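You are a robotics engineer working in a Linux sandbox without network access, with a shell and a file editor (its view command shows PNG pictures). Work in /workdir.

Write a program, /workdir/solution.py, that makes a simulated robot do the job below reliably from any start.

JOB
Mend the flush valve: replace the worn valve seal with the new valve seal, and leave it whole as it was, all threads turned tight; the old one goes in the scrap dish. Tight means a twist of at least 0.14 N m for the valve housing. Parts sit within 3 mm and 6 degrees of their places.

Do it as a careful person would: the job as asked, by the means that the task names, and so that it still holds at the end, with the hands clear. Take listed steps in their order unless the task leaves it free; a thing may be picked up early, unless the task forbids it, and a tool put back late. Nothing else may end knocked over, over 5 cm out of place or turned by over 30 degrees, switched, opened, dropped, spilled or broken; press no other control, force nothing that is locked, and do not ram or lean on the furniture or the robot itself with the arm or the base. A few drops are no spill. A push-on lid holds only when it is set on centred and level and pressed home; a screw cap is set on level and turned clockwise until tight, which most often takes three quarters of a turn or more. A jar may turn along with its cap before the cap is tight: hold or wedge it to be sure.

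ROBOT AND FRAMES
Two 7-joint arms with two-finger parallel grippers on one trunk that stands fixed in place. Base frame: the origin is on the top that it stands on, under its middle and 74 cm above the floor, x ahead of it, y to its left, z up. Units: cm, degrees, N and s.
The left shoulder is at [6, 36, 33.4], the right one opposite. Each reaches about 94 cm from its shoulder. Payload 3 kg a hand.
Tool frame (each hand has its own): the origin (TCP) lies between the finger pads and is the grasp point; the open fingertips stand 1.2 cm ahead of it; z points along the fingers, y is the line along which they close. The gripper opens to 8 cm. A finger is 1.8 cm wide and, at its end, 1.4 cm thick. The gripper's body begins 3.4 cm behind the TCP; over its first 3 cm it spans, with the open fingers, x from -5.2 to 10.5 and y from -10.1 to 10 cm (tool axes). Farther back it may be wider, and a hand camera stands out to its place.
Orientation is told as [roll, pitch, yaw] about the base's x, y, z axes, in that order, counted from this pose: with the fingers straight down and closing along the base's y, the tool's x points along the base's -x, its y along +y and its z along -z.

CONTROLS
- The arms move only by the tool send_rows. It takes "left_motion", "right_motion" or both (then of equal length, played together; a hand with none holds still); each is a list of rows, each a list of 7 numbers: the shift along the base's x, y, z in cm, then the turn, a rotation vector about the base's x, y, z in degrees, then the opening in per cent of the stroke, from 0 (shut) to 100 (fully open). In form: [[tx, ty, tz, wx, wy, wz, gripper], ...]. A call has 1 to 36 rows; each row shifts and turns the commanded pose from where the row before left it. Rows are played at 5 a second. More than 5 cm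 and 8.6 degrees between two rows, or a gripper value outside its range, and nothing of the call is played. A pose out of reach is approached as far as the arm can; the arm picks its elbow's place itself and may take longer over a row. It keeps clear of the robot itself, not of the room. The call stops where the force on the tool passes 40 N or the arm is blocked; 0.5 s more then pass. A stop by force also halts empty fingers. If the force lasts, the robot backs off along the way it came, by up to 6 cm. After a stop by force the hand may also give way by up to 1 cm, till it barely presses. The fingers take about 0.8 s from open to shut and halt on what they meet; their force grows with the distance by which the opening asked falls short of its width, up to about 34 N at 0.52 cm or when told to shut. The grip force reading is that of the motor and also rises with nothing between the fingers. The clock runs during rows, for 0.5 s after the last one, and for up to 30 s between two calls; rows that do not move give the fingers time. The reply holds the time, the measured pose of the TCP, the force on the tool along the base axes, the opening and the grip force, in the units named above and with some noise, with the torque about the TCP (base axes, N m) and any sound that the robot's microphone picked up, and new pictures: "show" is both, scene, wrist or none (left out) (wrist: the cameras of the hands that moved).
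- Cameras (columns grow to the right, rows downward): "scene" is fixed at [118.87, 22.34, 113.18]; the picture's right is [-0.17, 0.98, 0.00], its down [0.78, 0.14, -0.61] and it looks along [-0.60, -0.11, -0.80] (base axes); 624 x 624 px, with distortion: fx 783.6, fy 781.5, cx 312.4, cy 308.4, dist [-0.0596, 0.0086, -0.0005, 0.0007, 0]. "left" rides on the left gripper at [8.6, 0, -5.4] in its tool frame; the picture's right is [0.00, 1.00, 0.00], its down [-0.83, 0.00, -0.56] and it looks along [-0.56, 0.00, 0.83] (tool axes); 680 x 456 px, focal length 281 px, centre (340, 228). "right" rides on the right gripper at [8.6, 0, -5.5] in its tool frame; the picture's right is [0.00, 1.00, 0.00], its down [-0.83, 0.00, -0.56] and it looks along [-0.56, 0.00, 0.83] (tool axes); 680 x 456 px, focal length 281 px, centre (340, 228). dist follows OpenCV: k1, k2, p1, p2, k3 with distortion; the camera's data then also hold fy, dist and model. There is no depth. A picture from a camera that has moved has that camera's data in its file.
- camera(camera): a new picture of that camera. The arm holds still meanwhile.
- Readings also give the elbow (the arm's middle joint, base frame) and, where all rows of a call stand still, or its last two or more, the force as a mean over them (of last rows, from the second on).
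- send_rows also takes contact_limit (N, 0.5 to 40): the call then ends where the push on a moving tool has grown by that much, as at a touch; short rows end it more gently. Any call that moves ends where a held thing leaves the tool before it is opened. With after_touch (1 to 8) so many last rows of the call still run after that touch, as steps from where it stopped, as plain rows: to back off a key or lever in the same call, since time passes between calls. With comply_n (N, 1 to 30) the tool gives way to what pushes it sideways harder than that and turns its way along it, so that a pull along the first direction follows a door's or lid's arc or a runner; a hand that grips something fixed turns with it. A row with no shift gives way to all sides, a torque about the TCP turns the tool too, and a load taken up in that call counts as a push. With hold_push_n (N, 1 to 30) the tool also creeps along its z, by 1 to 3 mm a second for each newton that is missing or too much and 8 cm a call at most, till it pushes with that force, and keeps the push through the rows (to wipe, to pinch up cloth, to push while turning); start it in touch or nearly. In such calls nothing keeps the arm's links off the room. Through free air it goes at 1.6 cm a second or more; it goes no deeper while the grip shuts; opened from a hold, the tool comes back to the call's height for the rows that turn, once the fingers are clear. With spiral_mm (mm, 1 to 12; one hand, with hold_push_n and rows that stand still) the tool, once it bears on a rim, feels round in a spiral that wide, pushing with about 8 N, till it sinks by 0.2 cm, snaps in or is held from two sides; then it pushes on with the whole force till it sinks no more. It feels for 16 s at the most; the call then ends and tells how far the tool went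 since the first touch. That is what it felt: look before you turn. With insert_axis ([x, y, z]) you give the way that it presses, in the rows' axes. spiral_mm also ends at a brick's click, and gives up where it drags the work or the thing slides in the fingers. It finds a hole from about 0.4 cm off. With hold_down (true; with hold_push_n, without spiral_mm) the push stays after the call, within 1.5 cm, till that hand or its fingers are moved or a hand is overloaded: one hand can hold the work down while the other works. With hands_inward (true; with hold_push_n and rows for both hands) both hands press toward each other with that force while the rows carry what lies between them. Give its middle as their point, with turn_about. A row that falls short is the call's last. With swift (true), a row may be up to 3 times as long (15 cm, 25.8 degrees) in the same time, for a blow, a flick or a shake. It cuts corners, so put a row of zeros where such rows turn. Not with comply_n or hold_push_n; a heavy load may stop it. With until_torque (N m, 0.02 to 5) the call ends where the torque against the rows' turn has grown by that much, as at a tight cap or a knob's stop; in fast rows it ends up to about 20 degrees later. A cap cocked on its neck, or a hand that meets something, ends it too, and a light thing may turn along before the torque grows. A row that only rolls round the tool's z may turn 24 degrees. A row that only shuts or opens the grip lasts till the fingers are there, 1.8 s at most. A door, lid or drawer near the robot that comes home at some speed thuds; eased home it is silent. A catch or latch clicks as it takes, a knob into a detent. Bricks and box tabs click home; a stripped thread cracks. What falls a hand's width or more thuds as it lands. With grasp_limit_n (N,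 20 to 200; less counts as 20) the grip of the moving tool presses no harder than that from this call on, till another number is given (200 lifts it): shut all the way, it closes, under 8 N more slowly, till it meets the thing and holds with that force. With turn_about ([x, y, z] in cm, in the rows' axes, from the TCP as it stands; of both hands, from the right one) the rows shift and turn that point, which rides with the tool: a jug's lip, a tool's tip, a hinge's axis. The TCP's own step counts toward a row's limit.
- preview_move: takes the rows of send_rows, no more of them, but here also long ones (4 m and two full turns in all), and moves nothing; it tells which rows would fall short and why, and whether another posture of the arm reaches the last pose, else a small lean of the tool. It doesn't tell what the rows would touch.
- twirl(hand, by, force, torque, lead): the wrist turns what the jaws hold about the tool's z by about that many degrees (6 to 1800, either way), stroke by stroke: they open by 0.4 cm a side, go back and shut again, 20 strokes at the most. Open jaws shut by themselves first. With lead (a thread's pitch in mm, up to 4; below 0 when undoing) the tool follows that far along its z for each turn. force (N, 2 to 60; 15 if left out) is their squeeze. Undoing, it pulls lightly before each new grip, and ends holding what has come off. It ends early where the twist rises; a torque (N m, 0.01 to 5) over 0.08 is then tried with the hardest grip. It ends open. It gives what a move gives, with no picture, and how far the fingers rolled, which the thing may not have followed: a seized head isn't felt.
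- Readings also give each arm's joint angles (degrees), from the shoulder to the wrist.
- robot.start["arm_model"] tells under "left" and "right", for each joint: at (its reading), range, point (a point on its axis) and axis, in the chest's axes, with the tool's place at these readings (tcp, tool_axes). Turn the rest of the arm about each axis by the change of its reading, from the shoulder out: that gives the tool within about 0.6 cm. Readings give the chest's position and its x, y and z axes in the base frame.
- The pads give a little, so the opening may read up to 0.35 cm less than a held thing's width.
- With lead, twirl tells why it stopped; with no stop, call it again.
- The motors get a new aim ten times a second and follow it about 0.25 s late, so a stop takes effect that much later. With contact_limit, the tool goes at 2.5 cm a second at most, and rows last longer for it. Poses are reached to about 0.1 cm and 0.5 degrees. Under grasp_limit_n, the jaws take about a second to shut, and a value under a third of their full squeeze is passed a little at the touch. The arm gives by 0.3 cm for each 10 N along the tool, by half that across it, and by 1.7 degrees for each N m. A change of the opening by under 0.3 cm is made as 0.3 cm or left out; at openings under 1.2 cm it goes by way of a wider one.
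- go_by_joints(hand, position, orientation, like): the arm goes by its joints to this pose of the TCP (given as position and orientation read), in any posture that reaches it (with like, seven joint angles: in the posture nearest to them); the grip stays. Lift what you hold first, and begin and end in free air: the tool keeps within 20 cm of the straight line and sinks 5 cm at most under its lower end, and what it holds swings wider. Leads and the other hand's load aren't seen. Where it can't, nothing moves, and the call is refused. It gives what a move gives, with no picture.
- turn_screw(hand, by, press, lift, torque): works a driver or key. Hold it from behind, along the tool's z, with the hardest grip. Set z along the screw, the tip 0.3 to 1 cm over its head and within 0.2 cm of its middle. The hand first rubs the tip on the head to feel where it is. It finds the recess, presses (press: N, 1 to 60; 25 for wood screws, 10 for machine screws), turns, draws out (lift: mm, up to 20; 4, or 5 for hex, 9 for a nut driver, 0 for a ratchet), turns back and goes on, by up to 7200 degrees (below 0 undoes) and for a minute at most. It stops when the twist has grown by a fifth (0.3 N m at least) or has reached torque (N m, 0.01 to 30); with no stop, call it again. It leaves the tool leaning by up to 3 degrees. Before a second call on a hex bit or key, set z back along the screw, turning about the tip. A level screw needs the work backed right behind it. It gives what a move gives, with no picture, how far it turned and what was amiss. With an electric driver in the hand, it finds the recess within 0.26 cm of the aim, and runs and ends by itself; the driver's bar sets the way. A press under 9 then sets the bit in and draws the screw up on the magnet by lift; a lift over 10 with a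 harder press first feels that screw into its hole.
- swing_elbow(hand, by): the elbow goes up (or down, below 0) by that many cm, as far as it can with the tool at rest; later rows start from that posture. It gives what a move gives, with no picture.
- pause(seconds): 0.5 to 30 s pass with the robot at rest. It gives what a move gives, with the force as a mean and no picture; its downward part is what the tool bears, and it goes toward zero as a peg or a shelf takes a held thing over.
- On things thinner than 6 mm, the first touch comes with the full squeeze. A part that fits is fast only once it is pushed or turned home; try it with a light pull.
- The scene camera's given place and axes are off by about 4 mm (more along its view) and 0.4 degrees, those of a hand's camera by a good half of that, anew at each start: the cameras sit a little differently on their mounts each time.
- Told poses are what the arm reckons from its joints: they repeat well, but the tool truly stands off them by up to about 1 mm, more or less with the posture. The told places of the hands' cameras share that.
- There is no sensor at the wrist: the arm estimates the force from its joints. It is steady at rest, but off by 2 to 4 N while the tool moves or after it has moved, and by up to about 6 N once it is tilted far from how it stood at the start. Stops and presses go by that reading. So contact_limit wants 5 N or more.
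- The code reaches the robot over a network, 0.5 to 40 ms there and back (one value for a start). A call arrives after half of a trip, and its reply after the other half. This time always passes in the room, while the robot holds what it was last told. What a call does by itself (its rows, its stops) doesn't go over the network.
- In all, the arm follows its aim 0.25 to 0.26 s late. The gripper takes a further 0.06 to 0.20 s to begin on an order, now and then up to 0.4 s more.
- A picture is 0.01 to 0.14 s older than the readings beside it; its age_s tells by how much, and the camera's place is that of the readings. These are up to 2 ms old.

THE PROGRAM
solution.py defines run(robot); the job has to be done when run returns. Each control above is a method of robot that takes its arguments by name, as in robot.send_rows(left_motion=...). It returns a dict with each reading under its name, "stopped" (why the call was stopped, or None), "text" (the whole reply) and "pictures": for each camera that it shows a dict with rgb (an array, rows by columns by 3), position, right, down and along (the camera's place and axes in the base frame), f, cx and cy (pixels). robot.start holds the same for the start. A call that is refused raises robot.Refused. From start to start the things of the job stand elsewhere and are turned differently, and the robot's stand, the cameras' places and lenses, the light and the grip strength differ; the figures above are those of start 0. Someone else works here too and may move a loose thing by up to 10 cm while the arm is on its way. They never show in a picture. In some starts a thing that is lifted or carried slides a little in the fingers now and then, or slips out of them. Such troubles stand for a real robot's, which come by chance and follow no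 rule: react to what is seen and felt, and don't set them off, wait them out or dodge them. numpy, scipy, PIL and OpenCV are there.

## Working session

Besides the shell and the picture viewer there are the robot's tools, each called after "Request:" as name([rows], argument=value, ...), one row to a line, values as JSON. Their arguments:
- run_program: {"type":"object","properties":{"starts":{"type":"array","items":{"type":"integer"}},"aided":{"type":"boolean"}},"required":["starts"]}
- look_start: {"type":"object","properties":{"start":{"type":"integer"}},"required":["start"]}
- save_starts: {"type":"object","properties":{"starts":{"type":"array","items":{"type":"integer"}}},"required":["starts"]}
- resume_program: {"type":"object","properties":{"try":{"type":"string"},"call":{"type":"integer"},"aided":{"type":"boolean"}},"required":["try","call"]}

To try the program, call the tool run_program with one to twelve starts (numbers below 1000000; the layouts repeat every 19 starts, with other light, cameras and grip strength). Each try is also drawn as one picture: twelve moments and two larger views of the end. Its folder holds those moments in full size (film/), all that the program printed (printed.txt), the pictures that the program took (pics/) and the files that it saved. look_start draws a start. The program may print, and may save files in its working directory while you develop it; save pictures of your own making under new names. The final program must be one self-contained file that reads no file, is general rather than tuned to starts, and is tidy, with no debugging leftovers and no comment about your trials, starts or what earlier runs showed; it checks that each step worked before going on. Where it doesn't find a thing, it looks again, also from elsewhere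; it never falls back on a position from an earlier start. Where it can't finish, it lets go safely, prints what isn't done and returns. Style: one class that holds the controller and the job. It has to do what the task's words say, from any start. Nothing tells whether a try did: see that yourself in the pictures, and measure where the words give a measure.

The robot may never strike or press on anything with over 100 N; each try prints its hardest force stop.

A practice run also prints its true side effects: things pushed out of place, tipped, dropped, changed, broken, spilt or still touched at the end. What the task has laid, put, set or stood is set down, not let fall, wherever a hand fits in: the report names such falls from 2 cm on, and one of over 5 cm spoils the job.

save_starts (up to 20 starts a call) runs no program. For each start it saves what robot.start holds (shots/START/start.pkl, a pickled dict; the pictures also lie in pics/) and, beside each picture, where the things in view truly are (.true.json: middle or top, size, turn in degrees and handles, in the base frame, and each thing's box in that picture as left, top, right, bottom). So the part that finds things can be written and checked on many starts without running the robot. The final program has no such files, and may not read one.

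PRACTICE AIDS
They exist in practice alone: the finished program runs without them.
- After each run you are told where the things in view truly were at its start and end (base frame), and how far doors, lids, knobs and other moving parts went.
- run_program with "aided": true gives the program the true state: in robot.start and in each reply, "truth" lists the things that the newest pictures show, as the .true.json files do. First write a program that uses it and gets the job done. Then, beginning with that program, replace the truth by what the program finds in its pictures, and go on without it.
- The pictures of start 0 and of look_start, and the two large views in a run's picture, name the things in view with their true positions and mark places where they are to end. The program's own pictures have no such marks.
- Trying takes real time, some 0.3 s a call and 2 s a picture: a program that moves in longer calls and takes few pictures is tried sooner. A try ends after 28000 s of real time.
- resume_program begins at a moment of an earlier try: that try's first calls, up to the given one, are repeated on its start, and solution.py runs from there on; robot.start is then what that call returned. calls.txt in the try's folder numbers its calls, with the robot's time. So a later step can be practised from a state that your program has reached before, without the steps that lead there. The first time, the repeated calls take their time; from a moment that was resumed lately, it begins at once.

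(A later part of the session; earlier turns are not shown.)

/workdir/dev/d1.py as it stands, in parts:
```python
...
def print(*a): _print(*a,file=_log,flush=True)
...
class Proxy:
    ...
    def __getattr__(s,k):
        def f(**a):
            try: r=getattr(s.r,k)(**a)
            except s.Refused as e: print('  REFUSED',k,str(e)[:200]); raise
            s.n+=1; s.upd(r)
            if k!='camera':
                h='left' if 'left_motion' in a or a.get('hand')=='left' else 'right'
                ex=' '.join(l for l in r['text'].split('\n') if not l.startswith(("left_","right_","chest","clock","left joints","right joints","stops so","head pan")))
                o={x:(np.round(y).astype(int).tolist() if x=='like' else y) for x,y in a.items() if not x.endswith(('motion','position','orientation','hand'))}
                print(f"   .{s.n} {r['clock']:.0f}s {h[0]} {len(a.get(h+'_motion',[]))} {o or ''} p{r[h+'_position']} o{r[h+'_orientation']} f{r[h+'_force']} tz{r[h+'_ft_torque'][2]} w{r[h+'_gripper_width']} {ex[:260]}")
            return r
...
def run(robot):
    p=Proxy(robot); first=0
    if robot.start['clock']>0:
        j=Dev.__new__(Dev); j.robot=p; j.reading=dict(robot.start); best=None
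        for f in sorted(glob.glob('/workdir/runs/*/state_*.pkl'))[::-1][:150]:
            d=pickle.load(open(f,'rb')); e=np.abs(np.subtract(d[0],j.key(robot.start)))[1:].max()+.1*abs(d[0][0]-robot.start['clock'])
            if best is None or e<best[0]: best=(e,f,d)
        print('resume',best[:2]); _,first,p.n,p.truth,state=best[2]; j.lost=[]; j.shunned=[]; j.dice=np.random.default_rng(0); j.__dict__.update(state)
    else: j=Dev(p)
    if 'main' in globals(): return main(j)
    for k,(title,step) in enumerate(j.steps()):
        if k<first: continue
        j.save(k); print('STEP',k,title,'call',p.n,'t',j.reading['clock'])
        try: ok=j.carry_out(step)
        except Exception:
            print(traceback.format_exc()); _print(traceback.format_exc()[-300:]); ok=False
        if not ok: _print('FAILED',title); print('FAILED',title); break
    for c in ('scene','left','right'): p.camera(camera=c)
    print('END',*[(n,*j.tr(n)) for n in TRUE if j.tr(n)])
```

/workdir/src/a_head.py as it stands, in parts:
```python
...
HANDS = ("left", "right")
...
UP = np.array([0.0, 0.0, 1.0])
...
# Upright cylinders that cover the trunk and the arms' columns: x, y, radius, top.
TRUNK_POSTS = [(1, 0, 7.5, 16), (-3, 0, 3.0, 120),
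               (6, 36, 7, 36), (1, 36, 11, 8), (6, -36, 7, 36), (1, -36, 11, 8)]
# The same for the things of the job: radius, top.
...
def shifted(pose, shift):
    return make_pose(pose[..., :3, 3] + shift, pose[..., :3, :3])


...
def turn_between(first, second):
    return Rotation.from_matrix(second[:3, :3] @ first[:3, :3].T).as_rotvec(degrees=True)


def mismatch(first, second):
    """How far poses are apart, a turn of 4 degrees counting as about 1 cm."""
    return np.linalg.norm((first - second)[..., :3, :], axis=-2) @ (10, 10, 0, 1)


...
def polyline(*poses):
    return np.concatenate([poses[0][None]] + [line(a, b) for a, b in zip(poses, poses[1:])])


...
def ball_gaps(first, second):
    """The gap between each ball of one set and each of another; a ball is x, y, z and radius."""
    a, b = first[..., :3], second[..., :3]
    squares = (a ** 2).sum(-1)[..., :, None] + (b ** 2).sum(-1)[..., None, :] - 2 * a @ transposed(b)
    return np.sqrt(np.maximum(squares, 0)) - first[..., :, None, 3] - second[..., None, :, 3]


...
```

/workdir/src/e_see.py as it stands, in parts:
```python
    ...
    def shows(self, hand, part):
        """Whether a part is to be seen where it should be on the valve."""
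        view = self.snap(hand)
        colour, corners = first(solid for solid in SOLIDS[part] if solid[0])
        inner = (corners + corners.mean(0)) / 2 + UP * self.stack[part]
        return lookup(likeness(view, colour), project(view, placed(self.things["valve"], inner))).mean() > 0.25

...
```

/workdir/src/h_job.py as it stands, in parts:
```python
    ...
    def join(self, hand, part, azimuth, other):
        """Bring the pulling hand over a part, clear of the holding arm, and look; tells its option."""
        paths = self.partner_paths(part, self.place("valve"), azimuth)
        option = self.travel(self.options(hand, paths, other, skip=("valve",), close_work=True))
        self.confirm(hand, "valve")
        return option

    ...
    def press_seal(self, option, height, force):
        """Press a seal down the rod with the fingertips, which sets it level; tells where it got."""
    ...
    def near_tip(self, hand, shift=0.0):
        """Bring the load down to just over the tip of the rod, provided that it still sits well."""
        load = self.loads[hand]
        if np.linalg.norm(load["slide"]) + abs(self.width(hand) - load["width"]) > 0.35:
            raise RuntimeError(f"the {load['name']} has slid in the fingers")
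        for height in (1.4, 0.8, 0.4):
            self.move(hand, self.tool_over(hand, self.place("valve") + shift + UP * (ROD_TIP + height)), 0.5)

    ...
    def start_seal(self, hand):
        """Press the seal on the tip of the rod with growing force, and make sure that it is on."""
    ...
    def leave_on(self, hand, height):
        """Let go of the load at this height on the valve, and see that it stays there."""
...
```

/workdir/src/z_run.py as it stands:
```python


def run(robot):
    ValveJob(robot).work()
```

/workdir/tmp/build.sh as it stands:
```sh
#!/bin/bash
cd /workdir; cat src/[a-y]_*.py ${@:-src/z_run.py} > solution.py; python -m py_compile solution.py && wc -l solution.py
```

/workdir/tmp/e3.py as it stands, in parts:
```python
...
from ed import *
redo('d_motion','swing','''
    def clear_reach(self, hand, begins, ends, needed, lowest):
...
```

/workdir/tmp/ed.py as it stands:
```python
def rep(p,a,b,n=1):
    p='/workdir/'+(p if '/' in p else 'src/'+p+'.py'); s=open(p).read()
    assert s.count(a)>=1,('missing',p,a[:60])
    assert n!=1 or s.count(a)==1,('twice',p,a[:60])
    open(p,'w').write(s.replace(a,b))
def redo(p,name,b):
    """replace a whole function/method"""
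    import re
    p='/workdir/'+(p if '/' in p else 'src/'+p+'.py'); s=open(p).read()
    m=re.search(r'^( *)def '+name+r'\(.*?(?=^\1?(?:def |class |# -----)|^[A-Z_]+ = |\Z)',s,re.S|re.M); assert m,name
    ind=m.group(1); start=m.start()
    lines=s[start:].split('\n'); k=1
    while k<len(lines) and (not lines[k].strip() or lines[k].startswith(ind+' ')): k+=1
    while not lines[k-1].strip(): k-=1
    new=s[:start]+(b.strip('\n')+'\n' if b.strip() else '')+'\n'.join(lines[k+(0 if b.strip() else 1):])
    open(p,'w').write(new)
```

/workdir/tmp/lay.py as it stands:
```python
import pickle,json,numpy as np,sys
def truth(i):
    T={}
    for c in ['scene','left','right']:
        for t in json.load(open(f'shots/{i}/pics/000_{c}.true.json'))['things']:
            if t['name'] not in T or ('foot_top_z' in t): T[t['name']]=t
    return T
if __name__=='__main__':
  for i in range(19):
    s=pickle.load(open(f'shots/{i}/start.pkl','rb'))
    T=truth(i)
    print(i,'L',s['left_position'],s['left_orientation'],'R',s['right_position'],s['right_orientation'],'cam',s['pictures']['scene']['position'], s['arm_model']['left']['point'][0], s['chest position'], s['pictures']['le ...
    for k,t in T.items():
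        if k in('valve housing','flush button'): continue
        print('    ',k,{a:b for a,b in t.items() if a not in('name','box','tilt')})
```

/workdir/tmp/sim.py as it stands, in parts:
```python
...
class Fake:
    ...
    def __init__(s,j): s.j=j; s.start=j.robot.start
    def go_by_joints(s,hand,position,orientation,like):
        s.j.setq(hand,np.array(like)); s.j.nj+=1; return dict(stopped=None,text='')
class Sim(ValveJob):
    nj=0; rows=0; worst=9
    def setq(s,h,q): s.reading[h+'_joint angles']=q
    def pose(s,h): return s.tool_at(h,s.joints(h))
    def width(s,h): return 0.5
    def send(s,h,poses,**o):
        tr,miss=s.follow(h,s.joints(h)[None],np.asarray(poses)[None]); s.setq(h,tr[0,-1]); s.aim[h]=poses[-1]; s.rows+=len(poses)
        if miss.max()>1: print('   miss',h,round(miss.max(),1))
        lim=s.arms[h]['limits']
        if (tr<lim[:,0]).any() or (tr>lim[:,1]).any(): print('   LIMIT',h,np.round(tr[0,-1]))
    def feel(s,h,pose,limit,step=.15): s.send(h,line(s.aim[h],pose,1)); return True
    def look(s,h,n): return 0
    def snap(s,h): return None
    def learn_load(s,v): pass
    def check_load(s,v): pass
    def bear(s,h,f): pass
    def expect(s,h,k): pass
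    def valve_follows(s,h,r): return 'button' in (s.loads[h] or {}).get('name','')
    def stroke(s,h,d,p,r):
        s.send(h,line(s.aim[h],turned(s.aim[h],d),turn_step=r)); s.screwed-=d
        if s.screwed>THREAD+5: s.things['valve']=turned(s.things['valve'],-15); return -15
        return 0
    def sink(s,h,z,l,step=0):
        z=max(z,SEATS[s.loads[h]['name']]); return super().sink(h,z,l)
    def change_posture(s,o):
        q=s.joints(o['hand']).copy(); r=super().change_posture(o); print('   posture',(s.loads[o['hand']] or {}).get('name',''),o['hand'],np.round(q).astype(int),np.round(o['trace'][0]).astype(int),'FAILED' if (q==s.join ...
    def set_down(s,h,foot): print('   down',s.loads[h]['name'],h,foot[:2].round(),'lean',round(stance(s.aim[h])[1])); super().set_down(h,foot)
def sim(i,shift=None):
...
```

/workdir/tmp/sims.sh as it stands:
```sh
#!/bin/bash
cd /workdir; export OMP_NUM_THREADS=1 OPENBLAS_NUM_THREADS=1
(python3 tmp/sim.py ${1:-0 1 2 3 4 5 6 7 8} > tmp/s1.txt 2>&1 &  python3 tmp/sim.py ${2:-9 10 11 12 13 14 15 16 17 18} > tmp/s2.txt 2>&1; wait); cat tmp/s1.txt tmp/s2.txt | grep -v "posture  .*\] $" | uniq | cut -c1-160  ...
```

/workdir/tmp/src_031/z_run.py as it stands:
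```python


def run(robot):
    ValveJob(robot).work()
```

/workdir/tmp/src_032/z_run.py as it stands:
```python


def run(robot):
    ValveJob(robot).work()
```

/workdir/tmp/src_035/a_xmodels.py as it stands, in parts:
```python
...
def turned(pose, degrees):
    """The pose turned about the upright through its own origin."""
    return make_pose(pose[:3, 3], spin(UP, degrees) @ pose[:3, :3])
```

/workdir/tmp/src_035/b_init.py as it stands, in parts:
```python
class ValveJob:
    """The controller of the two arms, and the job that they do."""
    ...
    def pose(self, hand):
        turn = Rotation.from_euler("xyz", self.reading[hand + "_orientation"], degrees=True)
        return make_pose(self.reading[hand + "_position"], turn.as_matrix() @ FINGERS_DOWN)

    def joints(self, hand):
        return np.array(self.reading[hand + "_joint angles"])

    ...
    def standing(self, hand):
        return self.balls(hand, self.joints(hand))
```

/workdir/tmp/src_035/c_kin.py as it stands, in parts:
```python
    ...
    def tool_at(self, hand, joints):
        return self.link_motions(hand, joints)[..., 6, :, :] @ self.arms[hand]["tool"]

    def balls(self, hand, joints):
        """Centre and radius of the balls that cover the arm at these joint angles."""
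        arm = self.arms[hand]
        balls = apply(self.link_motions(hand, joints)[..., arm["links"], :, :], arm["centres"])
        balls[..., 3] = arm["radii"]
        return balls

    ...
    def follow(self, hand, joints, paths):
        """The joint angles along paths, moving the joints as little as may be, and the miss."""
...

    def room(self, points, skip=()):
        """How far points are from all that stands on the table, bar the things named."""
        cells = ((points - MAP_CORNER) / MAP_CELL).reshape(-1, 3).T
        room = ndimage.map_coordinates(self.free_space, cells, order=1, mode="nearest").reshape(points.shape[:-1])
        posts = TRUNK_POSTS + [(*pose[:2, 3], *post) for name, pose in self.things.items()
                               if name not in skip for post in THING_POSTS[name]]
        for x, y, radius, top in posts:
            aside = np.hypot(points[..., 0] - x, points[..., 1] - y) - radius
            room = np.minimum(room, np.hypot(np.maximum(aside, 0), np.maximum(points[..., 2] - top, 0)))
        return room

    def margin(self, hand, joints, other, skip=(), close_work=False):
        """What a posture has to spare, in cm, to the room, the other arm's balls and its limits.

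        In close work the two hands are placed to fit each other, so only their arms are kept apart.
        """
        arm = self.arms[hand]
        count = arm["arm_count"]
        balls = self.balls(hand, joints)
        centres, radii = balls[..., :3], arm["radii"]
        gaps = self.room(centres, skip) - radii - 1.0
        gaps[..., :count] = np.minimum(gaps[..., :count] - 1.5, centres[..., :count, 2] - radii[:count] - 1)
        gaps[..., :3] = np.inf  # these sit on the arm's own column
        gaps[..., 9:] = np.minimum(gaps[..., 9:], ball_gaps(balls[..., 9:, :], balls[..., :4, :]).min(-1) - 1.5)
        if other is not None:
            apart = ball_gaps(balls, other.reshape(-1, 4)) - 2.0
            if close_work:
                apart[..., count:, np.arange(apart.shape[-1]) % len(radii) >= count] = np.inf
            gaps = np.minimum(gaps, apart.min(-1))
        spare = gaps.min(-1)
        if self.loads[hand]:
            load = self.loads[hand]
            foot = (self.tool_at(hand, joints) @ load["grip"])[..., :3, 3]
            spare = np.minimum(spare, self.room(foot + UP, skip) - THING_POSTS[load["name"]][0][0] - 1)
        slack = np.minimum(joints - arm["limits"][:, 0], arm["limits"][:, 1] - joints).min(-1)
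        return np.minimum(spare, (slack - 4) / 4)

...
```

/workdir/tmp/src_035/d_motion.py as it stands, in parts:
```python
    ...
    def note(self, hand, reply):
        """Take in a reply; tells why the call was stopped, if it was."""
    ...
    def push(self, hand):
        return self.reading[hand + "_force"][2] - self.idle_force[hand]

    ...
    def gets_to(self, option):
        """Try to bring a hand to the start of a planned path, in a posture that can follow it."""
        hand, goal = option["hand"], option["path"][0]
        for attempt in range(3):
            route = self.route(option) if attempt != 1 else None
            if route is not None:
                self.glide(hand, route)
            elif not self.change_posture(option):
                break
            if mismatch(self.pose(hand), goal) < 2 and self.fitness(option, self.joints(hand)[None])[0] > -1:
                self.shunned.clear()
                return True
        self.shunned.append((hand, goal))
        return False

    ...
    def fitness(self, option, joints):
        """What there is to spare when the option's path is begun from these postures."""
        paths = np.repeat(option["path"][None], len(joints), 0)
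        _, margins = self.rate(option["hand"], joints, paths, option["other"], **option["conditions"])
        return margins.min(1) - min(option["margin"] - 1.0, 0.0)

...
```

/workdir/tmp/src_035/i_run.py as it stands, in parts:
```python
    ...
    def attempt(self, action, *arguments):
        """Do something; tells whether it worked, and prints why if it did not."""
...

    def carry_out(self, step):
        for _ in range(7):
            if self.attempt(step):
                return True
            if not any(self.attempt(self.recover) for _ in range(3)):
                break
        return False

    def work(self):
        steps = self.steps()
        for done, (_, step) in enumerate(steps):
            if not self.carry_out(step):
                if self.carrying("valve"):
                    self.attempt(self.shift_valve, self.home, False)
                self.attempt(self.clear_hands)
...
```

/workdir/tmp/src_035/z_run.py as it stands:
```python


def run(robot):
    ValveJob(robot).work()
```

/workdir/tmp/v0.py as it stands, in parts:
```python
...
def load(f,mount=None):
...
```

```bash
cd /workdir && grep -n "^21[6-9]\|^22[0-2]" runs/038_start51/calls.txt; cat > dev/x1.py <<'EOF'
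def main(j):
    r=j.robot.r
    st=pickle.load(open('/workdir/runs/038_start51/full_6.pkl','rb')); j.arms=st['arms']
    j.aim={h:j.pose(h) for h in HANDS}
    print(j.pose('left')[:3,3], j.joints('left'), j.joints('right'))
    print(np.round(j.standing('left'),1))
    for dx,dy in ((0,0),(1,0),(2,0),(3,0),(5,0),(0,1),(0,2),(0,4),(0,-1),(0,-2),(0,-4),(-1,0),(-2,0)):
        rows=[[dx,dy,0,0,0,0,70]]+[[0,0,-0.5,0,0,0,70]]*24
        print(dx,dy,r.preview_move(left_motion=rows)['text'][:200])
    for a in (-30,-15,15,30):
        rows=[[0,0,0,0,0,a,70]]+[[0,0,-0.5,0,0,0,70]]*24
        print('turn',a,r.preview_move(left_motion=rows)['text'][:200])
    print({k:v for k,v in r.preview_move(left_motion=[[0,0,1,0,0,0,70]]).items() if k!='truth'})
EOF
tmp/build.sh dev/d1.py dev/x1.py
```

```text
216:216 372.8 s go_by_joints
217:217 374.4 s go_by_joints
218:218 375.3 s send_rows
219:219 375.3 s camera
220:220 376.3 s send_rows
221:221 377.2 s send_rows
222:222 377.3 s camera
1801 solution.py
```

Request:
resume_program(try="038_start51", call=218, aided=true)

```text
start 51: the program ran to its end; ended at 376 s after 18 calls; force stops 0; side effects: none; picture: runs/043_start51/film.png
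truly, at the start (base frame, cm): valve base middle [44.1, 1.4, 6.9], turned 61.0 degrees; new valve seal middle [11.4, -17.5, 1.1], turned 13.0 degrees; valve housing middle [44.1, 1.4, 7.3], turned 61.0 degrees; flush button middle [44.1, 1.4, 13.4], turned 61.0 degrees; scrap dish top [54.5, 16.8, 0.4], turned -115.0 degrees; scrap dish middle [54.5, 16.8, 1.1], turned 65.0 degrees; valve leaflet middle [22.8, 19.1, 13.3], turned 60.0 degrees
truly, at the end (base frame, cm): valve base middle [44.2, 1.5, 6.9], turned 66.0 degrees; new valve seal middle [11.4, -17.5, 1.1], turned 13.0 degrees; valve plunger middle [61.6, 35.9, 3.2], turned 120.0 degrees; valve float middle [61.5, 35.9, 1.8], turned 120.0 degrees; valve housing middle [63.1, -0.1, 5.1], turned 144.0 degrees; flush button middle [33.0, -19.7, 1.0], turned 60.0 degrees; worn valve seal middle [55.1, 17.4, 1.1], turned 51.0 degrees; scrap dish top [54.6, 16.7, 0.4], turned -115.0 degrees; spares tray middle [11.4, -17.5, 0.6], turned 13.0 degrees; yellow t-shirt middle [-20.3, -22.4, 4.0], its own corners (two of the hem, then the upper outer ends) [[-25.3, -27.9, 0.5], [-21.1, -21.6, 0.5], [-9.5, -25.0, 0.5], [-30.0, -20.3, 0.5]], the middle of its top edge [-14.1, -16.8, 1.1], 19% lying open; small washing basket middle [-20.6, -22.3, 4.3], turned -43.0 degrees; valve leaflet middle [22.8, 19.1, 13.3], turned 60.0 degrees
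```

```bash
cd /workdir && cut -c1-250 runs/043_start51/log.txt
```

```text
resume (np.float64(38.55999999999999), '/workdir/runs/038_start24/state_6.pkl')
[ 11.67 -17.55  13.77] [ 59.4  18.8  20.6 126.7  20.3  41.1  63.2] [-25.5 -41.3 -23.3 134.2 -15.1  84.8 -27.1]
[[ 12.   39.6  33.4   6. ]
 [ -0.   32.4  33.4   6. ]
 [  8.1  32.4  45.7   7. ]
 [  9.9  29.3  56.1   6.5]
 [ 17.6  20.5  60.2   6. ]
 [  7.2  18.5  61.4   6. ]
 [ 14.3   9.2  60.4   6.3]
 [ 14.5   4.5  54.    6. ]
 [ 11.3  -2.   48.7   5.5]
 [  8.1  -8.5  43.5   4.5]
 [  9.1 -12.8  36.7   5.8]
 [ 15.   -9.7  34.6   5.5]
 [ 16.3 -17.5  26.5   4.9]
 [ 18.2 -17.5  31.7   4.9]
 [ 20.2 -17.5  37.3   4.9]
 [ 13.5  -9.6  18.9   2.4]
 [ 14.6  -9.6  21.8   2.4]
 [ 13.5 -13.6  18.9   2.4]
 [ 14.6 -13.6  21.8   2.4]
 [ 13.5 -17.6  18.9   2.4]
 [ 14.6 -17.6  21.8   2.4]
 [ 13.5 -21.6  18.9   2.4]
 [ 14.6 -21.6  21.8   2.4]
 [ 13.5 -25.6  18.9   2.4]
 [ 14.6 -25.6  21.8   2.4]
 [ 11.6 -12.8  13.8   1.4]
 [ 12.5 -12.8  16.1   1.4]
 [ 11.7 -22.4  13.8   1.4]
 [ 12.5 -22.4  16.2   1.4]
 [ 16.1 -10.5  26.    2.8]
 [ 17.5 -17.6  18.1   2.2]
 [  5.1 -17.6  22.9   2. ]
 [  9.2 -17.6  23.2   1.2]]
0 0 left hand would fall short: row 9, 10, 11, 12, 13, 14, 15, 16, 17, 18, 19, 20, 21, 22, 23, 24, 25 (row 9: the arm would meet the robot's body; short by 0.5 cm and 0.0 degrees; no clear posture reaches
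1 0 every row is in reach
2 0 every row is in reach
3 0 every row is in reach
5 0 every row is in reach
0 1 every row is in reach
0 2 every row is in reach
0 4 every row is in reach
0 -1 left hand would fall short: row 6, 7, 8, 9, 10, 11, 12, 13, 14, 15, 16, 17, 18, 19, 20, 21, 22, 23, 24, 25 (row 6: the arm would meet the robot's body; short by 0.4 cm and 0.0 degrees; no clear postur
0 -2 left hand would fall short: row 5, 6, 7, 8, 9, 10, 11, 12, 13, 14, 15, 16, 17, 18, 19, 20, 21, 22, 23, 24, 25 (row 5: the arm would meet the robot's body; short by 0.4 cm and 0.0 degrees; no clear pos
0 -4 left hand would fall short: row 4, 5, 6, 7, 8, 9, 10, 11, 12, 13, 14, 15, 16, 17, 18, 19, 20, 21, 22, 23, 24, 25 (row 4: the arm would meet the robot's body; short by 0.3 cm and 0.0 degrees; no clear 
-1 0 left hand would fall short: row 7, 8, 9, 10, 11, 12, 13, 14, 15, 16, 17, 18, 19, 20, 21, 22, 23, 24, 25 (row 7: the arm would meet the robot's body; short by 0.5 cm and 0.0 degrees; no clear posture r
-2 0 left hand would fall short: row 6, 7, 8, 9, 10, 11, 12, 13, 14, 15, 16, 17, 18, 19, 20, 21, 22, 23, 24, 25 (row 6: the arm would meet the robot's body; short by 0.5 cm and 0.0 degrees; no clear postur
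turn -30 left hand would fall short: row 5, 6, 7, 8, 9, 10, 11, 12, 13, 14, 15, 16, 17, 18, 19, 20, 21, 22, 23, 24, 25 (row 5: the arm would meet the robot's body; short by 0.7 cm and 0.0 degrees; no clear pos
turn -15 left hand would fall short: row 5, 6, 7, 8, 9, 10, 11, 12, 13, 14, 15, 16, 17, 18, 19, 20, 21, 22, 23, 24, 25 (row 5: the arm would meet the robot's body; short by 0.4 cm and 0.0 degrees; no clear pos
turn 15 every row is in reach
turn 30 every row is in reach
{'stopped': None, 'text': 'every row is in reach', 'every row is in reach': '', 'pictures': {}}
```

```bash
cd /workdir && cat > tmp/t12.py <<'EOF'
import pickle,numpy as np,glob
exec(''.join(open(f).read() for f in sorted(glob.glob('src/[a-y]_*.py'))))
np.set_printoptions(precision=1,suppress=True,linewidth=200)
j=ValveJob.__new__(ValveJob); j.__dict__.update(pickle.load(open('runs/038_start51/full_6.pkl','rb')))
q0=np.array([59.4,18.8,20.6,126.7,20.3,41.1,63.2]); qr=np.array([-25.5,-41.3,-23.3,134.2,-15.1,84.8,-27.1])
print(j.arms['left']['limits'])
P=j.tool_at('left',q0); R=j.balls('right',qr)
for dx,dy,a,row in ((0,0,0,9),(1,0,0,25),(0,1,0,25),(0,-1,0,6),(0,-2,0,5),(0,-4,0,4),(-1,0,0,7),(-2,0,0,6),(0,0,-30,5),(0,0,-15,5),(0,0,15,25)):
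    p=turned(shifted(P,(dx,dy,0)),a); path=polyline(P,p,shifted(p,-UP*(row-1)*.5))
    tr,m=j.follow('left',q0[None],path[None]); q=tr[0,-1]; B=j.balls('left',q)
    g=ball_gaps(B,R); i=np.unravel_index(g.argmin(),g.shape)
    pole=np.hypot(B[:,0]+3,B[:,1])-B[:,3]-3
    print(dx,dy,a,row,q,'other',round(g.min(),1),i,'pole',round(pole.min(),1),pole.argmin(),B[pole.argmin()])
EOF
python tmp/t12.py; grep -h "POSTURE\|  ->" runs/03[0-9]*/log.txt | grep -o "\[[^]]*\]" | tr -d '[]' | awk '{print $6}' | sort -n | head -20 | tr '\n' ' '
```

```text
[[-164.  164.]
 [ -99.   99.]
 [-164.  164.]
 [  30.  174.]
 [-164.  164.]
 [ -33.  179.]
 [-209.  119.]]
0 0 0 9 [ 60.   24.   20.2 126.5  19.9  36.3  62.2] other 4.9 (np.int64(10), np.int64(0)) pole 6.7 8 [11.8 -3.2 45.5  5.5]
1 0 0 25 [ 60.6  35.6  18.6 123.4  18.7  28.4  59.3] other 6.5 (np.int64(10), np.int64(0)) pole 8.8 8 [13.4 -5.4 38.5  5.5]
0 1 0 25 [ 60.7  34.5  19.2 125.8  19.8  26.9  59.1] other 7.3 (np.int64(10), np.int64(0)) pole 7.9 8 [12.7 -4.7 38.6  5.5]
0 -1 0 6 [ 60.2  23.3  20.1 124.6  19.2  38.7  63.4] other 4.1 (np.int64(10), np.int64(0)) pole 6.6 8 [11.8 -3.4 46.6  5.5]
0 -2 0 5 [ 60.6  23.9  19.9 122.6  18.5  39.9  64.4] other 3.3 (np.int64(13), np.int64(0)) pole 6.8 8 [11.8 -4.  46.8  5.5]
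0 -4 0 4 [ 61.5  26.   19.5 118.4  17.1  41.8  66.2] other 1.7 (np.int64(10), np.int64(0)) pole 7.4 8 [12.  -5.3 46.9  5.5]
-1 0 0 7 [ 60.5  22.5  20.7 127.   20.2  36.9  63.2] other 4.5 (np.int64(13), np.int64(0)) pole 5.8 8 [11.  -2.8 46.3  5.5]
-2 0 0 6 [ 61.1  21.7  21.2 127.5  20.5  36.9  64.1] other 3.8 (np.int64(13), np.int64(0)) pole 5.0 8 [10.2 -2.6 46.7  5.5]
0 0 -30 5 [ 59.2  24.9  21.4 119.7   8.4  50.2  43.7] other 1.8 (np.int64(13), np.int64(0)) pole 7.1 8 [12.  -4.2 47.   5.5]
0 0 -15 5 [ 59.2  23.1  20.8 123.1  14.3  44.8  53.1] other 3.4 (np.int64(13), np.int64(0)) pole 6.9 8 [12.  -3.4 47.1  5.5]
0 0 15 25 [ 61.5  34.7  19.6 126.8  25.9  20.9  68.4] other 7.4 (np.int64(10), np.int64(0)) pole 7.4 8 [12.1 -4.9 38.4  5.5]
-30.3 -29.3 -29. -6.8 -3.7 -3. 1.1 2. 3. 8.4 13.8 14. 15.9 16. 16. 16. 16.5 29. 29.9 30. 
```

```bash
cd /workdir && python - <<'EOF'
import sys; sys.path.insert(0,'tmp')
from ed import *
rep('a_head','''TRUNK_POSTS = [(1, 0, 7.5, 16), (-3, 0, 3.0, 120),
               (6, 36, 7, 36), (1, 36, 11, 8), (6, -36, 7, 36), (1, -36, 11, 8)]''',
'''TRUNK_POSTS = [(1, 0, 7.5, 16), (-3, 0, 3.0, 120)] + [
    (x, y, radius, top) for y in (36, -36) for x, radius, top in ((6, 7, 36), (6, 9.8, 13), (1, 11, 8))]''')
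redo('d_motion','send','''
    def rows(self, hand, poses):
        """The rows that lead a hand from its aim through poses, as an argument of a control."""
        rows = [[*(pose[:3, 3] - aim[:3, 3]), *turn_between(aim, pose), self.opening[hand]]
                for aim, pose in zip([self.aim[hand], *poses], poses)]
        return {hand + "_motion": np.round(rows, 4).tolist()}

    def send(self, hand, poses, **options):
        """Lead the hand through poses, one a row. Tells why it stopped, if it did."""
        for begin in range(0, len(poses), 36):
            part = poses[begin:begin + 36]
            reply = self.robot.send_rows(**self.rows(hand, part), **options)
            self.aim[hand] = part[-1]
            if self.note(hand, reply):
                return reply["stopped"]
        return None
''')
rep('d_motion','''            if mismatch(self.pose(hand), goal) < 2 and self.fitness(option, self.joints(hand)[None])[0] > -1:
                self.shunned.clear()
                return True
''','''            if mismatch(self.pose(hand), goal) < 2 and self.fitness(option, self.joints(hand)[None])[0] > -1:
                if "fall short" not in self.robot.preview_move(**self.rows(hand, option["path"]))["text"]:
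                    return True
                break
''')
redo('i_run','carry_out','''
    def carry_out(self, step):
        """Do a step, and after a setback try it anew; tells whether it is done."""
        self.shunned.clear()
        for _ in range(7):
            known = len(self.shunned)
            if self.attempt(step):
                return True
            if len(self.shunned) == known:
                self.shunned.clear()
            if not any(self.attempt(self.recover) for _ in range(3)):
                break
        return False
''')
rep('dev/d1.py',"            if k!='camera':","            if k=='preview_move':\n                if 'short' in r['text']: print('  PREVIEW',r['text'][:300])\n            elif k!='camera':")
rep('tmp/sim.py',"    def go_by_joints(","    def preview_move(s,**a): return dict(text='')\n    def go_by_joints(")
EOF
cat tmp/v0.py | head -30; grep -n "def \|start_seal\|shows" tmp/sim.py | head -40
```

```text
import pickle,glob,sys,time
sys.path[:0]=['tmp']
from lay import truth
exec(''.join(open(f).read() for f in sorted(glob.glob('src/a_*.py'))))
np.set_printoptions(precision=2,suppress=True,linewidth=200)
def toolpose(st,h):
    return make_pose(st[h+'_position'],Rotation.from_euler('xyz',st[h+'_orientation'],degrees=True).as_matrix()@FINGERS_DOWN)
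def load(f,mount=None):
    p=pickle.load(open(f,'rb'))
    R=np.array([p['right'],p['down'],p['along']]).T
    v=dict(camera=make_pose(p['position'],R),f=p['f'],centre=np.array([p['cx'],p['cy']]),rgb=p['rgb'],tint=tints(p['rgb']),p=p)
    st=p['state']; h=min(HANDS,key=lambda h:np.linalg.norm(placed(toolpose(st,h),np.array([8.6,0,-5.4]))-p['position']))
    v['hand']=h; v['tool']=toolpose(st,h); v['width']=st[h+'_gripper_width']
    if mount is not None: v['camera']=v['tool']@mount[h]@np.linalg.inv(v['tool'])@v['camera']
    v['hidden']=np.zeros(p['rgb'].shape[:2],np.uint8)
    for c in finger_solids(v['width']): cover(v['hidden'],v,placed(v['tool'],c))
    v['hidden']=cv2.dilate(v['hidden'],np.ones((5,5),np.uint8))
    return v
def tpos(T,n): 
    t=T[n]; return np.array((t.get('centre') or t.get('top'))[:2]+[0.])
def draw(v,solids,pose,im=None,z=1):
    if im is None: im=cv2.resize(v['rgb'][:,:,::-1],None,fx=z,fy=z,interpolation=cv2.INTER_CUBIC)
    for c,P,N in outlines(v,solids,pose):
        for u in project(v,placed(pose,P)): cv2.circle(im,tuple(np.round((u+.5)*z-.5).astype(int)),1,(0,255,0),-1)
    return im

def calib(i,h):
    vs=[load(f'surv/{i}/{h}{k}.pkl') for k in range(3)]
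    v=dict(vs[0]); v['camera']=np.linalg.inv(v['tool'])@v['camera']; v['hidden']=v['hidden']*0
    g=np.max([x['rgb'].mean(2) for x in vs],0).astype(np.float32)
7:    def __init__(s,j): s.j=j; s.start=j.robot.start
8:    def preview_move(s,**a): return dict(text='')
9:    def go_by_joints(s,hand,position,orientation,like):
13:    def setq(s,h,q): s.reading[h+'_joint angles']=q
14:    def pose(s,h): return s.tool_at(h,s.joints(h))
15:    def width(s,h): return 0.5
16:    def send(s,h,poses,**o):
21:    def feel(s,h,pose,limit,step=.15): s.send(h,line(s.aim[h],pose,1)); return True
22:    def look(s,h,n): return 0
23:    def snap(s,h): return None
24:    def learn_load(s,v): pass
25:    def check_load(s,v): pass
26:    def bear(s,h,f): pass
27:    def expect(s,h,k): pass
28:    def valve_follows(s,h,r): return 'button' in (s.loads[h] or {}).get('name','')
29:    def stroke(s,h,d,p,r):
33:    def sink(s,h,z,l,step=0):
35:    def change_posture(s,o):
37:    def set_down(s,h,foot): print('   down',s.loads[h]['name'],h,foot[:2].round(),'lean',round(stance(s.aim[h])[1])); super().set_down(h,foot)
38:def sim(i,shift=None):
```

```bash
cd /workdir && python - <<'EOF'
import sys; sys.path.insert(0,'tmp')
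from ed import *
rep('tmp/sim.py',"    def bear(s,h,f): pass\n","    def bear(s,h,f): pass\n    def shows(s,h,p): return True\n    def start_seal(s,h): s.near_tip(h); s.leave_on(h,12.6)\n    def push(s,h): return 0\n    def press_seal(s,o,z,f): return max(super().press_seal(o,z,f),3.4)\n")
EOF
time tmp/sims.sh
```

```text
START 0 [41.5 8.8] 1.7
Traceback (most recent call last):
 File "/workdir/tmp/sim.py", line 52, in <module>
 for i in map(int,sys.argv[1:] or range(19)): sim(i)
 ~~~^^^
 File "/workdir/tmp/sim.py", line 49, in sim
 if not j.carry_out(step): print('FAILED',title); break
 ~~~~~~~~~~~^^^^^^
 File "<string>", line 1305, in carry_out
 File "<string>", line 1282, in attempt
 File "<string>", line 920, in pull_button
 File "<string>", line 881, in meet
 File "<string>", line 874, in over_valve
 File "<string>", line 690, in hover
 File "<string>", line 310, in gets_to
TypeError: 'int' object is not callable
START 9 [35.5 3.4] 0.1
Traceback (most recent call last):
 File "/workdir/tmp/sim.py", line 52, in <module>
 for i in map(int,sys.argv[1:] or range(19)): sim(i)
 ~~~^^^
 File "/workdir/tmp/sim.py", line 49, in sim
 if not j.carry_out(step): print('FAILED',title); break
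 ~~~~~~~~~~~^^^^^^
 File "<string>", line 1305, in carry_out
 File "<string>", line 1282, in attempt
 File "<string>", line 920, in pull_button
 File "<string>", line 881, in meet
 File "<string>", line 874, in over_valve
 File "<string>", line 686, in hover
 File "<string>", line 871, in best
 File "<string>", line 864, in make_room
 File "<string>", line 844, in shift_valve
 File "<string>", line 734, in pick
 File "<string>", line 690, in hover
 File "<string>", line 310, in gets_to
TypeError: 'int' object is not callable
real	0m5.373s
user	0m8.581s
sys	0m0.494s
```

```bash
cd /workdir && sed -i 's/rows=0; worst/nrows=0; worst/; s/s\.rows+=/s.nrows+=/; s/j\.rows,/j.nrows,/' tmp/sim.py && time tmp/sims.sh
```

```text
START 0 [41.5 8.8] 1.7
 button left [62. 6.]; housing right [54. -2.]; plunger right [63. 15.]; worn seal left [54. 26.] lean 45; seal left [ 38. -10.] lean 20; posture right [-16 -2 56 155 3 26 7] [-10 -2 49 155 3 26 7] FAILED
 done 35 s rows 1573 joint moves 13
START 1 [33.9 -1.1] 2.2
 button left [ 48. -15.]; housing right [ 38. -21.]; plunger right [20. -2.]; worn seal right [59. 23.] lean 45; posture seal left [ 58 16 16 130 -8 34 -25] [-33 -19 87 142 29 43 -65] 
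 done 51 s rows 1574 joint moves 4
START 2 [ 8.9 19.1] -1.0
 valve right [ 32. -33.] lean 45; button left [24. 2.]; housing left [48. 34.]; posture plunger left [ 27 75 87 70 -75 92 -23] [-38 24 43 118 -22 46 -57] 
 plunger left [64. 33.]; posture worn seal left [ 30 42 38 109 -34 -3 -184] [ 60 32 5 105 28 79 31] 
 worn seal left [ 20. -16.] lean 45; seal right [15. -2.] lean -20; posture left [-26 23 94 156 -44 34 -43] [-25 24 93 156 -46 35 -41] FAILED
Setback: no hand gets to work at the seal
 posture seal right [-34 31 98 160 -55 39 -22] [ 14 -5 39 159 8 25 31] 
 seal right [30. -6.]; posture seal left [-75 -13 137 140 17 31 48] [ 30 63 65 74 -56 77 -41] 
Setback: the hand does not get to its work
FAILED stand the valve back in its place
 done 61 s rows 2141 joint moves 30
START 3 [43. 8.6] 0.7
 button left [60. -2.]; housing right [ 46. -15.]; plunger right [68. 9.]; worn seal right [59. 23.] lean 45; posture seal left [ 35 15 40 136 -18 33 -61] [-50 -31 87 141 43 49 -1] 
 done 18 s rows 1584 joint moves 20
START 4 [40.2 -4.9] 3.2
 button left [56. 8.]; housing left [ 33. -27.]; plunger left [69. 8.]; posture worn seal left [-25 26 80 135 105 -1 39] [-16 35 16 105 36 65 47] 
 worn seal left [65. 28.] lean 45; done 18 s rows 1505 joint moves 9
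START 5 [ 6.6 16.7] -1.0
 posture valve right [ -7 19 88 144 -60 11 -142] [ 9 -20 3 153 -16 73 -25] 
 valve right [ 36. -34.] lean 30; button left [ 50. -27.]; posture housing left [ 40 57 51 58 -42 81 22] [49 48 -5 64 4 68 15] 
 housing left [ 58. -20.]; plunger left [ 33. -21.]; worn seal left [ 18. -19.] lean 45; seal right [20. 4.] lean 48; posture valve right [ 14 -24 20 166 -52 71 -40] [ 35 15 38 127 57 66 47] 
 valve right [ 7. 17.] lean 60; done 42 s rows 1874 joint moves 21
START 6 [42.5 -4.5] 2.5
 button left [57. 9.]; housing left [60. -3.]; plunger left [ 33. -30.]; worn seal left [66. 28.] lean 45; done 17 s rows 1462 joint moves 3
START 7 [ 49. -17.7] 2.7
 button right [54. 2.]; housing right [ 58. -48.]; plunger right [ 63. -30.]; worn seal right [40. 25.] lean 45; done 18 s rows 1478 joint moves 0
START 8 [53. 8.9] 2.9
 button left [54. -9.]; posture housing right [ 73 25 -33 100 16 59 -71] [ 27 -13 33 151 11 41 -49] 
 housing right [27. 0.]; plunger right [69. 8.]; worn seal left [62. 28.] lean 45; posture seal left [ 23 24 47 128 -29 38 31] [102 35 -75 125 44 54 -25] 
 done 34 s rows 1557 joint moves 8
START 9 [35.5 3.4] 0.1
 valve right [40. -2.]; button left [64. 3.]; housing right [64. 12.]; plunger right [56. -3.]; worn seal left [52. 20.] lean 45; seal left [ 34. -24.] lean 35; valve right [35. 3.]; done 33 s rows 1712 joint moves 2
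START 10 [40.9 5.9] 2.9
 button left [62. 6.]; housing right [21. 4.]; plunger right [54. 12.]; worn seal left [57. 26.] lean 45; done 31 s rows 1525 joint moves 4
START 11 [ 52.6 -14.7] 2.8
 button right [ 63. -45.]; housing right [ 63. -30.]; plunger right [ 54. -58.]; worn seal right [44. 15.] lean 45; done 20 s rows 1483 joint moves 0
START 12 [38.7 10.5] -1.0
 valve right [42. 0.]; button left [64. 6.]; housing left [58. -4.]; plunger left [ 30. -33.]; worn seal left [59. 27.] lean 45; posture valve right [ 90 1 -45 133 1 46 -91] [ 2 17 55 120 -18 51 -89] 
 valve right [39. 10.]; done 26 s rows 1688 joint moves 4
START 13 [43.9 1. ] 2.9
 button left [ 32. -20.]; housing left [62. -2.]; plunger right [69. 12.]; worn seal left [55. 17.] lean 45; seal left [ 45. -18.] lean 20; done 25 s rows 1537 joint moves 4
START 14 [48.2 -7.8] 4.8
 button right [ 64. -20.]; housing right [39. 9.]; plunger left [ 51. -22.]; worn seal right [21. 4.] lean 45; done 14 s rows 1594 joint moves 2
START 15 [21.4 17.6] -1.0
 valve right [ 42. -24.]; button left [27. -2.]; LIMIT left [ 35. 62. 26. 42. -23. 79. 82.]
 housing left [ 62. -21.]; plunger left [ 34. -10.]; worn seal left [ 18. -18.] lean 45; posture seal left [-61 -14 45 167 5 72 -11] [-20 22 86 152 -44 81 -1] 
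 posture seal left [-18 11 85 154 -36 75 -8] [-20 22 86 152 -44 81 -1] FAILED
 seal left [22. 15.] lean 48; posture valve right [-12 -25 32 156 18 46 -70] [ 84 8 -10 123 2 49 -9] 
 valve right [21. 18.]; done 47 s rows 1754 joint moves 18
START 16 [ 49.8 -15.3] 3.5
 button left [60. 2.]; housing left [63. 15.]; plunger left [48. 6.]; worn seal left [47. 26.] lean 45; done 15 s rows 1464 joint moves 2
START 17 [53.4 8.1] 2.8
 button left [ 51. -12.]; posture housing right [ 67 24 -28 101 13 58 -40] [ 25 -4 31 142 3 41 -73] 
 housing right [32. 3.]; plunger right [69. 6.]; worn seal left [63. 30.] lean 45; done 26 s rows 1508 joint moves 5
START 18 [27.8 3.7] -1.0
 valve right [42. 0.]; button left [ 34. -18.]; housing left [62. 6.]; plunger left [74. 18.]; worn seal left [55. 28.] lean 45; seal left [ 26. -28.] lean 35; valve left [28. 4.] lean 45; done 23 s rows 1692 joint moves 6
real	5m12.072s
user	9m45.860s
sys	0m1.221s
```

```bash
cd /workdir && python - <<'EOF'
import sys; sys.path.insert(0,'tmp')
from ed import *
rep('a_head','''TRUNK_POSTS = [(1, 0, 7.5, 16), (-3, 0, 3.0, 120)] + [
    (x, y, radius, top) for y in (36, -36) for x, radius, top in ((6, 7, 36), (6, 9.8, 13), (1, 11, 8))]''',
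'''TRUNK_POSTS = [(1, 0, 7.5, 16), (-3, 0, 3.0, 120),
               (6, 36, 7, 36), (1, 36, 11, 8), (6, -36, 7, 36), (1, -36, 11, 8)]
KEEP_OUT = [(6, 36, 9.8, 13), (6, -36, 9.8, 13)]  # the berth that the arms give their columns''')
rep('c_kin','''    def room(self, points, skip=()):''','''    def room(self, points, skip=(), more_posts=()):''')
rep('c_kin','''        for x, y, radius, top in posts:''','''        for x, y, radius, top in (*posts, *more_posts):''')
rep('c_kin','''gaps = self.room(centres, skip) - radii - 1.0''','''gaps = self.room(centres, skip, KEEP_OUT) - radii - 1.0''')
rep('c_kin','''THING_POSTS[load["name"]][0][0] - 1)''','''THING_POSTS[load["name"]][0][0] - 0.3)''')
EOF
time tmp/sims.sh "2 5" "15 0"
```

```text
START 2 [ 8.9 19.1] -1.0
 valve right [ 32. -32.] lean 45; button left [24. 2.]; housing left [48. 34.]; plunger left [64. 33.]; posture worn seal left [ 59 33 3 112 -44 -12 -147] [ 63 15 12 136 110 24 39] 
 worn seal left [ 20. -15.] lean 45; seal right [15. 10.] lean 48; posture seal left [ 138 13 -75 149 -155 -30 26] [ 28 59 63 79 -53 73 -41] 
 posture button left [ 49 -3 14 158 2 25 -59] [ 30 55 57 80 -47 71 47] 
 valve right [ 9. 19.] lean 60; done 42 s rows 2041 joint moves 22
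START 5 [ 6.6 16.7] -1.0
 posture valve right [ -7 19 88 144 -60 11 -142] [ 9 -20 3 153 -16 73 -25] 
 valve right [ 36. -34.] lean 30; button left [ 50. -27.]; posture housing left [ 40 57 51 58 -42 81 22] [49 48 -5 64 4 68 15] 
 housing left [ 58. -20.]; plunger left [ 33. -21.]; worn seal left [ 18. -19.] lean 45; seal right [20. 4.] lean 48; posture valve right [ 14 -24 20 166 -52 71 -40] [ 35 15 38 127 57 66 47] 
 valve right [ 7. 17.] lean 60; done 41 s rows 1874 joint moves 20
START 15 [21.4 17.6] -1.0
 valve right [ 42. -24.]; button left [30. -6.]; posture housing left [ 20 43 52 85 -35 70 -42] [ 44 60 5 43 -4 78 -73] 
 housing left [ 62. -21.]; plunger left [ 32. -15.]; worn seal left [ 18. -19.] lean 45; posture seal left [ 54 -34 -77 165 -36 84 20] [ 65 14 -5 135 1 80 -1] 
 seal left [22. 8.] lean 48; valve right [21. 18.]; done 33 s rows 1956 joint moves 11
START 0 [41.5 8.8] 1.7
 button left [62. 6.]; housing right [54. -2.]; plunger right [58. 14.]; worn seal left [54. 26.] lean 45; seal left [ 38. -10.] lean 20; posture right [-16 -2 56 155 3 26 7] [-10 -2 49 155 3 26 7] FAILED
 done 31 s rows 1568 joint moves 13
real	1m27.244s
user	2m34.026s
sys	0m0.551s
```

```bash
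cd /workdir && grep -n "has lost\|has slid\|left the tool\|thud" runs/0[0-3]*/log.txt | cut -c1-230; ls -d runs/0[123]* | wc -l; for d in runs/0[123]*; do [ -f $d/log.txt ] && echo -n "$(basename $d):$(grep -c '^STEP' $d/log.txt) "; done
```

```text
runs/031_start14/log.txt:198:   .188 323s r 36  p[47.36, -9.04, 16.93] o[0.2, 45.1, -84.8] f[2.0, -3.1, 1.1] tz0.2 w0.3 stopped in row 36 (right hand): the held thing left the tool; the commanded pose is now the measured one
runs/031_start14/log.txt:199:Setback: the right hand was stopped at its work: stopped in row 36 (right hand): the held thing left the tool; the commanded pose is now the measured one
runs/031_start7/log.txt:201:   .191 332s r 6  p[49.09, -17.52, 18.02] o[0.0, 44.7, -134.9] f[-0.9, 3.5, 3.5] tz-0.49 w1.19 stopped in row 6 (right hand): the held thing left the tool; the commanded pose is now the measured one
runs/031_start7/log.txt:202:Setback: the right hand was stopped at its work: stopped in row 6 (right hand): the held thing left the tool; the commanded pose is now the measured one
runs/033_start27/log.txt:357:Setback: the seal has slid in the fingers
runs/033_start31/log.txt:279:Setback: the seal has slid in the fingers
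runs/036_start30/log.txt:95:   .322 530s r 2  p[52.68, -15.86, 13.96] o[-0.1, -0.1, 36.6] f[0.0, 0.4, 0.0] tz0.12 w5.55 heard: thud
runs/038_start39/log.txt:290:Setback: the seal has slid in the fingers
runs/038_start41/log.txt:332:   .316 553s l 16  p[45.47, -14.84, 26.0] o[0.0, -0.1, -12.3] f[-0.3, -0.2, 1.2] tz0.21 w0.0 heard: thud, thud stopped in row 8 (left hand): the held thing left the tool; the commanded pose is now the 
runs/038_start41/log.txt:333:Setback: the left hand has lost the seal
runs/038_start42/log.txt:38:   .39 88s r 22  p[24.99, -65.96, 46.17] o[0.0, -0.1, -29.8] f[1.0, 1.0, -0.2] tz0.01 w7.17 heard: thud
runs/038_start54/log.txt:252:Setback: the seal has slid in the fingers
runs/038_start55/log.txt:294:   .276 454s l 8  p[58.4, 49.52, 18.08] o[0.1, -0.1, -30.6] f[-0.9, 1.5, -0.2] tz-0.19 w0.0 heard: thud stopped in row 8 (left hand): the held thing left the tool; the commanded pose is now the measure
runs/038_start55/log.txt:295:Setback: the left hand has lost the plunger
75
024_start1:6 024_start16:5 025_start16:3 026_start16:0 027_start16:0 028_start16:0 029_start16:3 030_start16:5 031_start0:13 031_start1:4 031_start14:5 031_start2:2 031_start4:13 031_start7:5 032_start1:13 032_start14:13 032_start15:13 032_start2:7 032_start5:2 032_start7:7 033_start21:13 033_start22:13 033_start24:5 033_start27:13 033_start28:13 033_start30:7 033_start31:13 033_start37:5 034_start30:0 035_start30:0 036_start30:0 037_start30:0 038_start24:13 038_start37:13 038_start38:13 038_start39:13 038_start41:13 038_start42:3 038_start44:13 038_start45:13 038_start48:13 038_start51:7 038_start54:13 038_start55:13 039_start42:0 
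```

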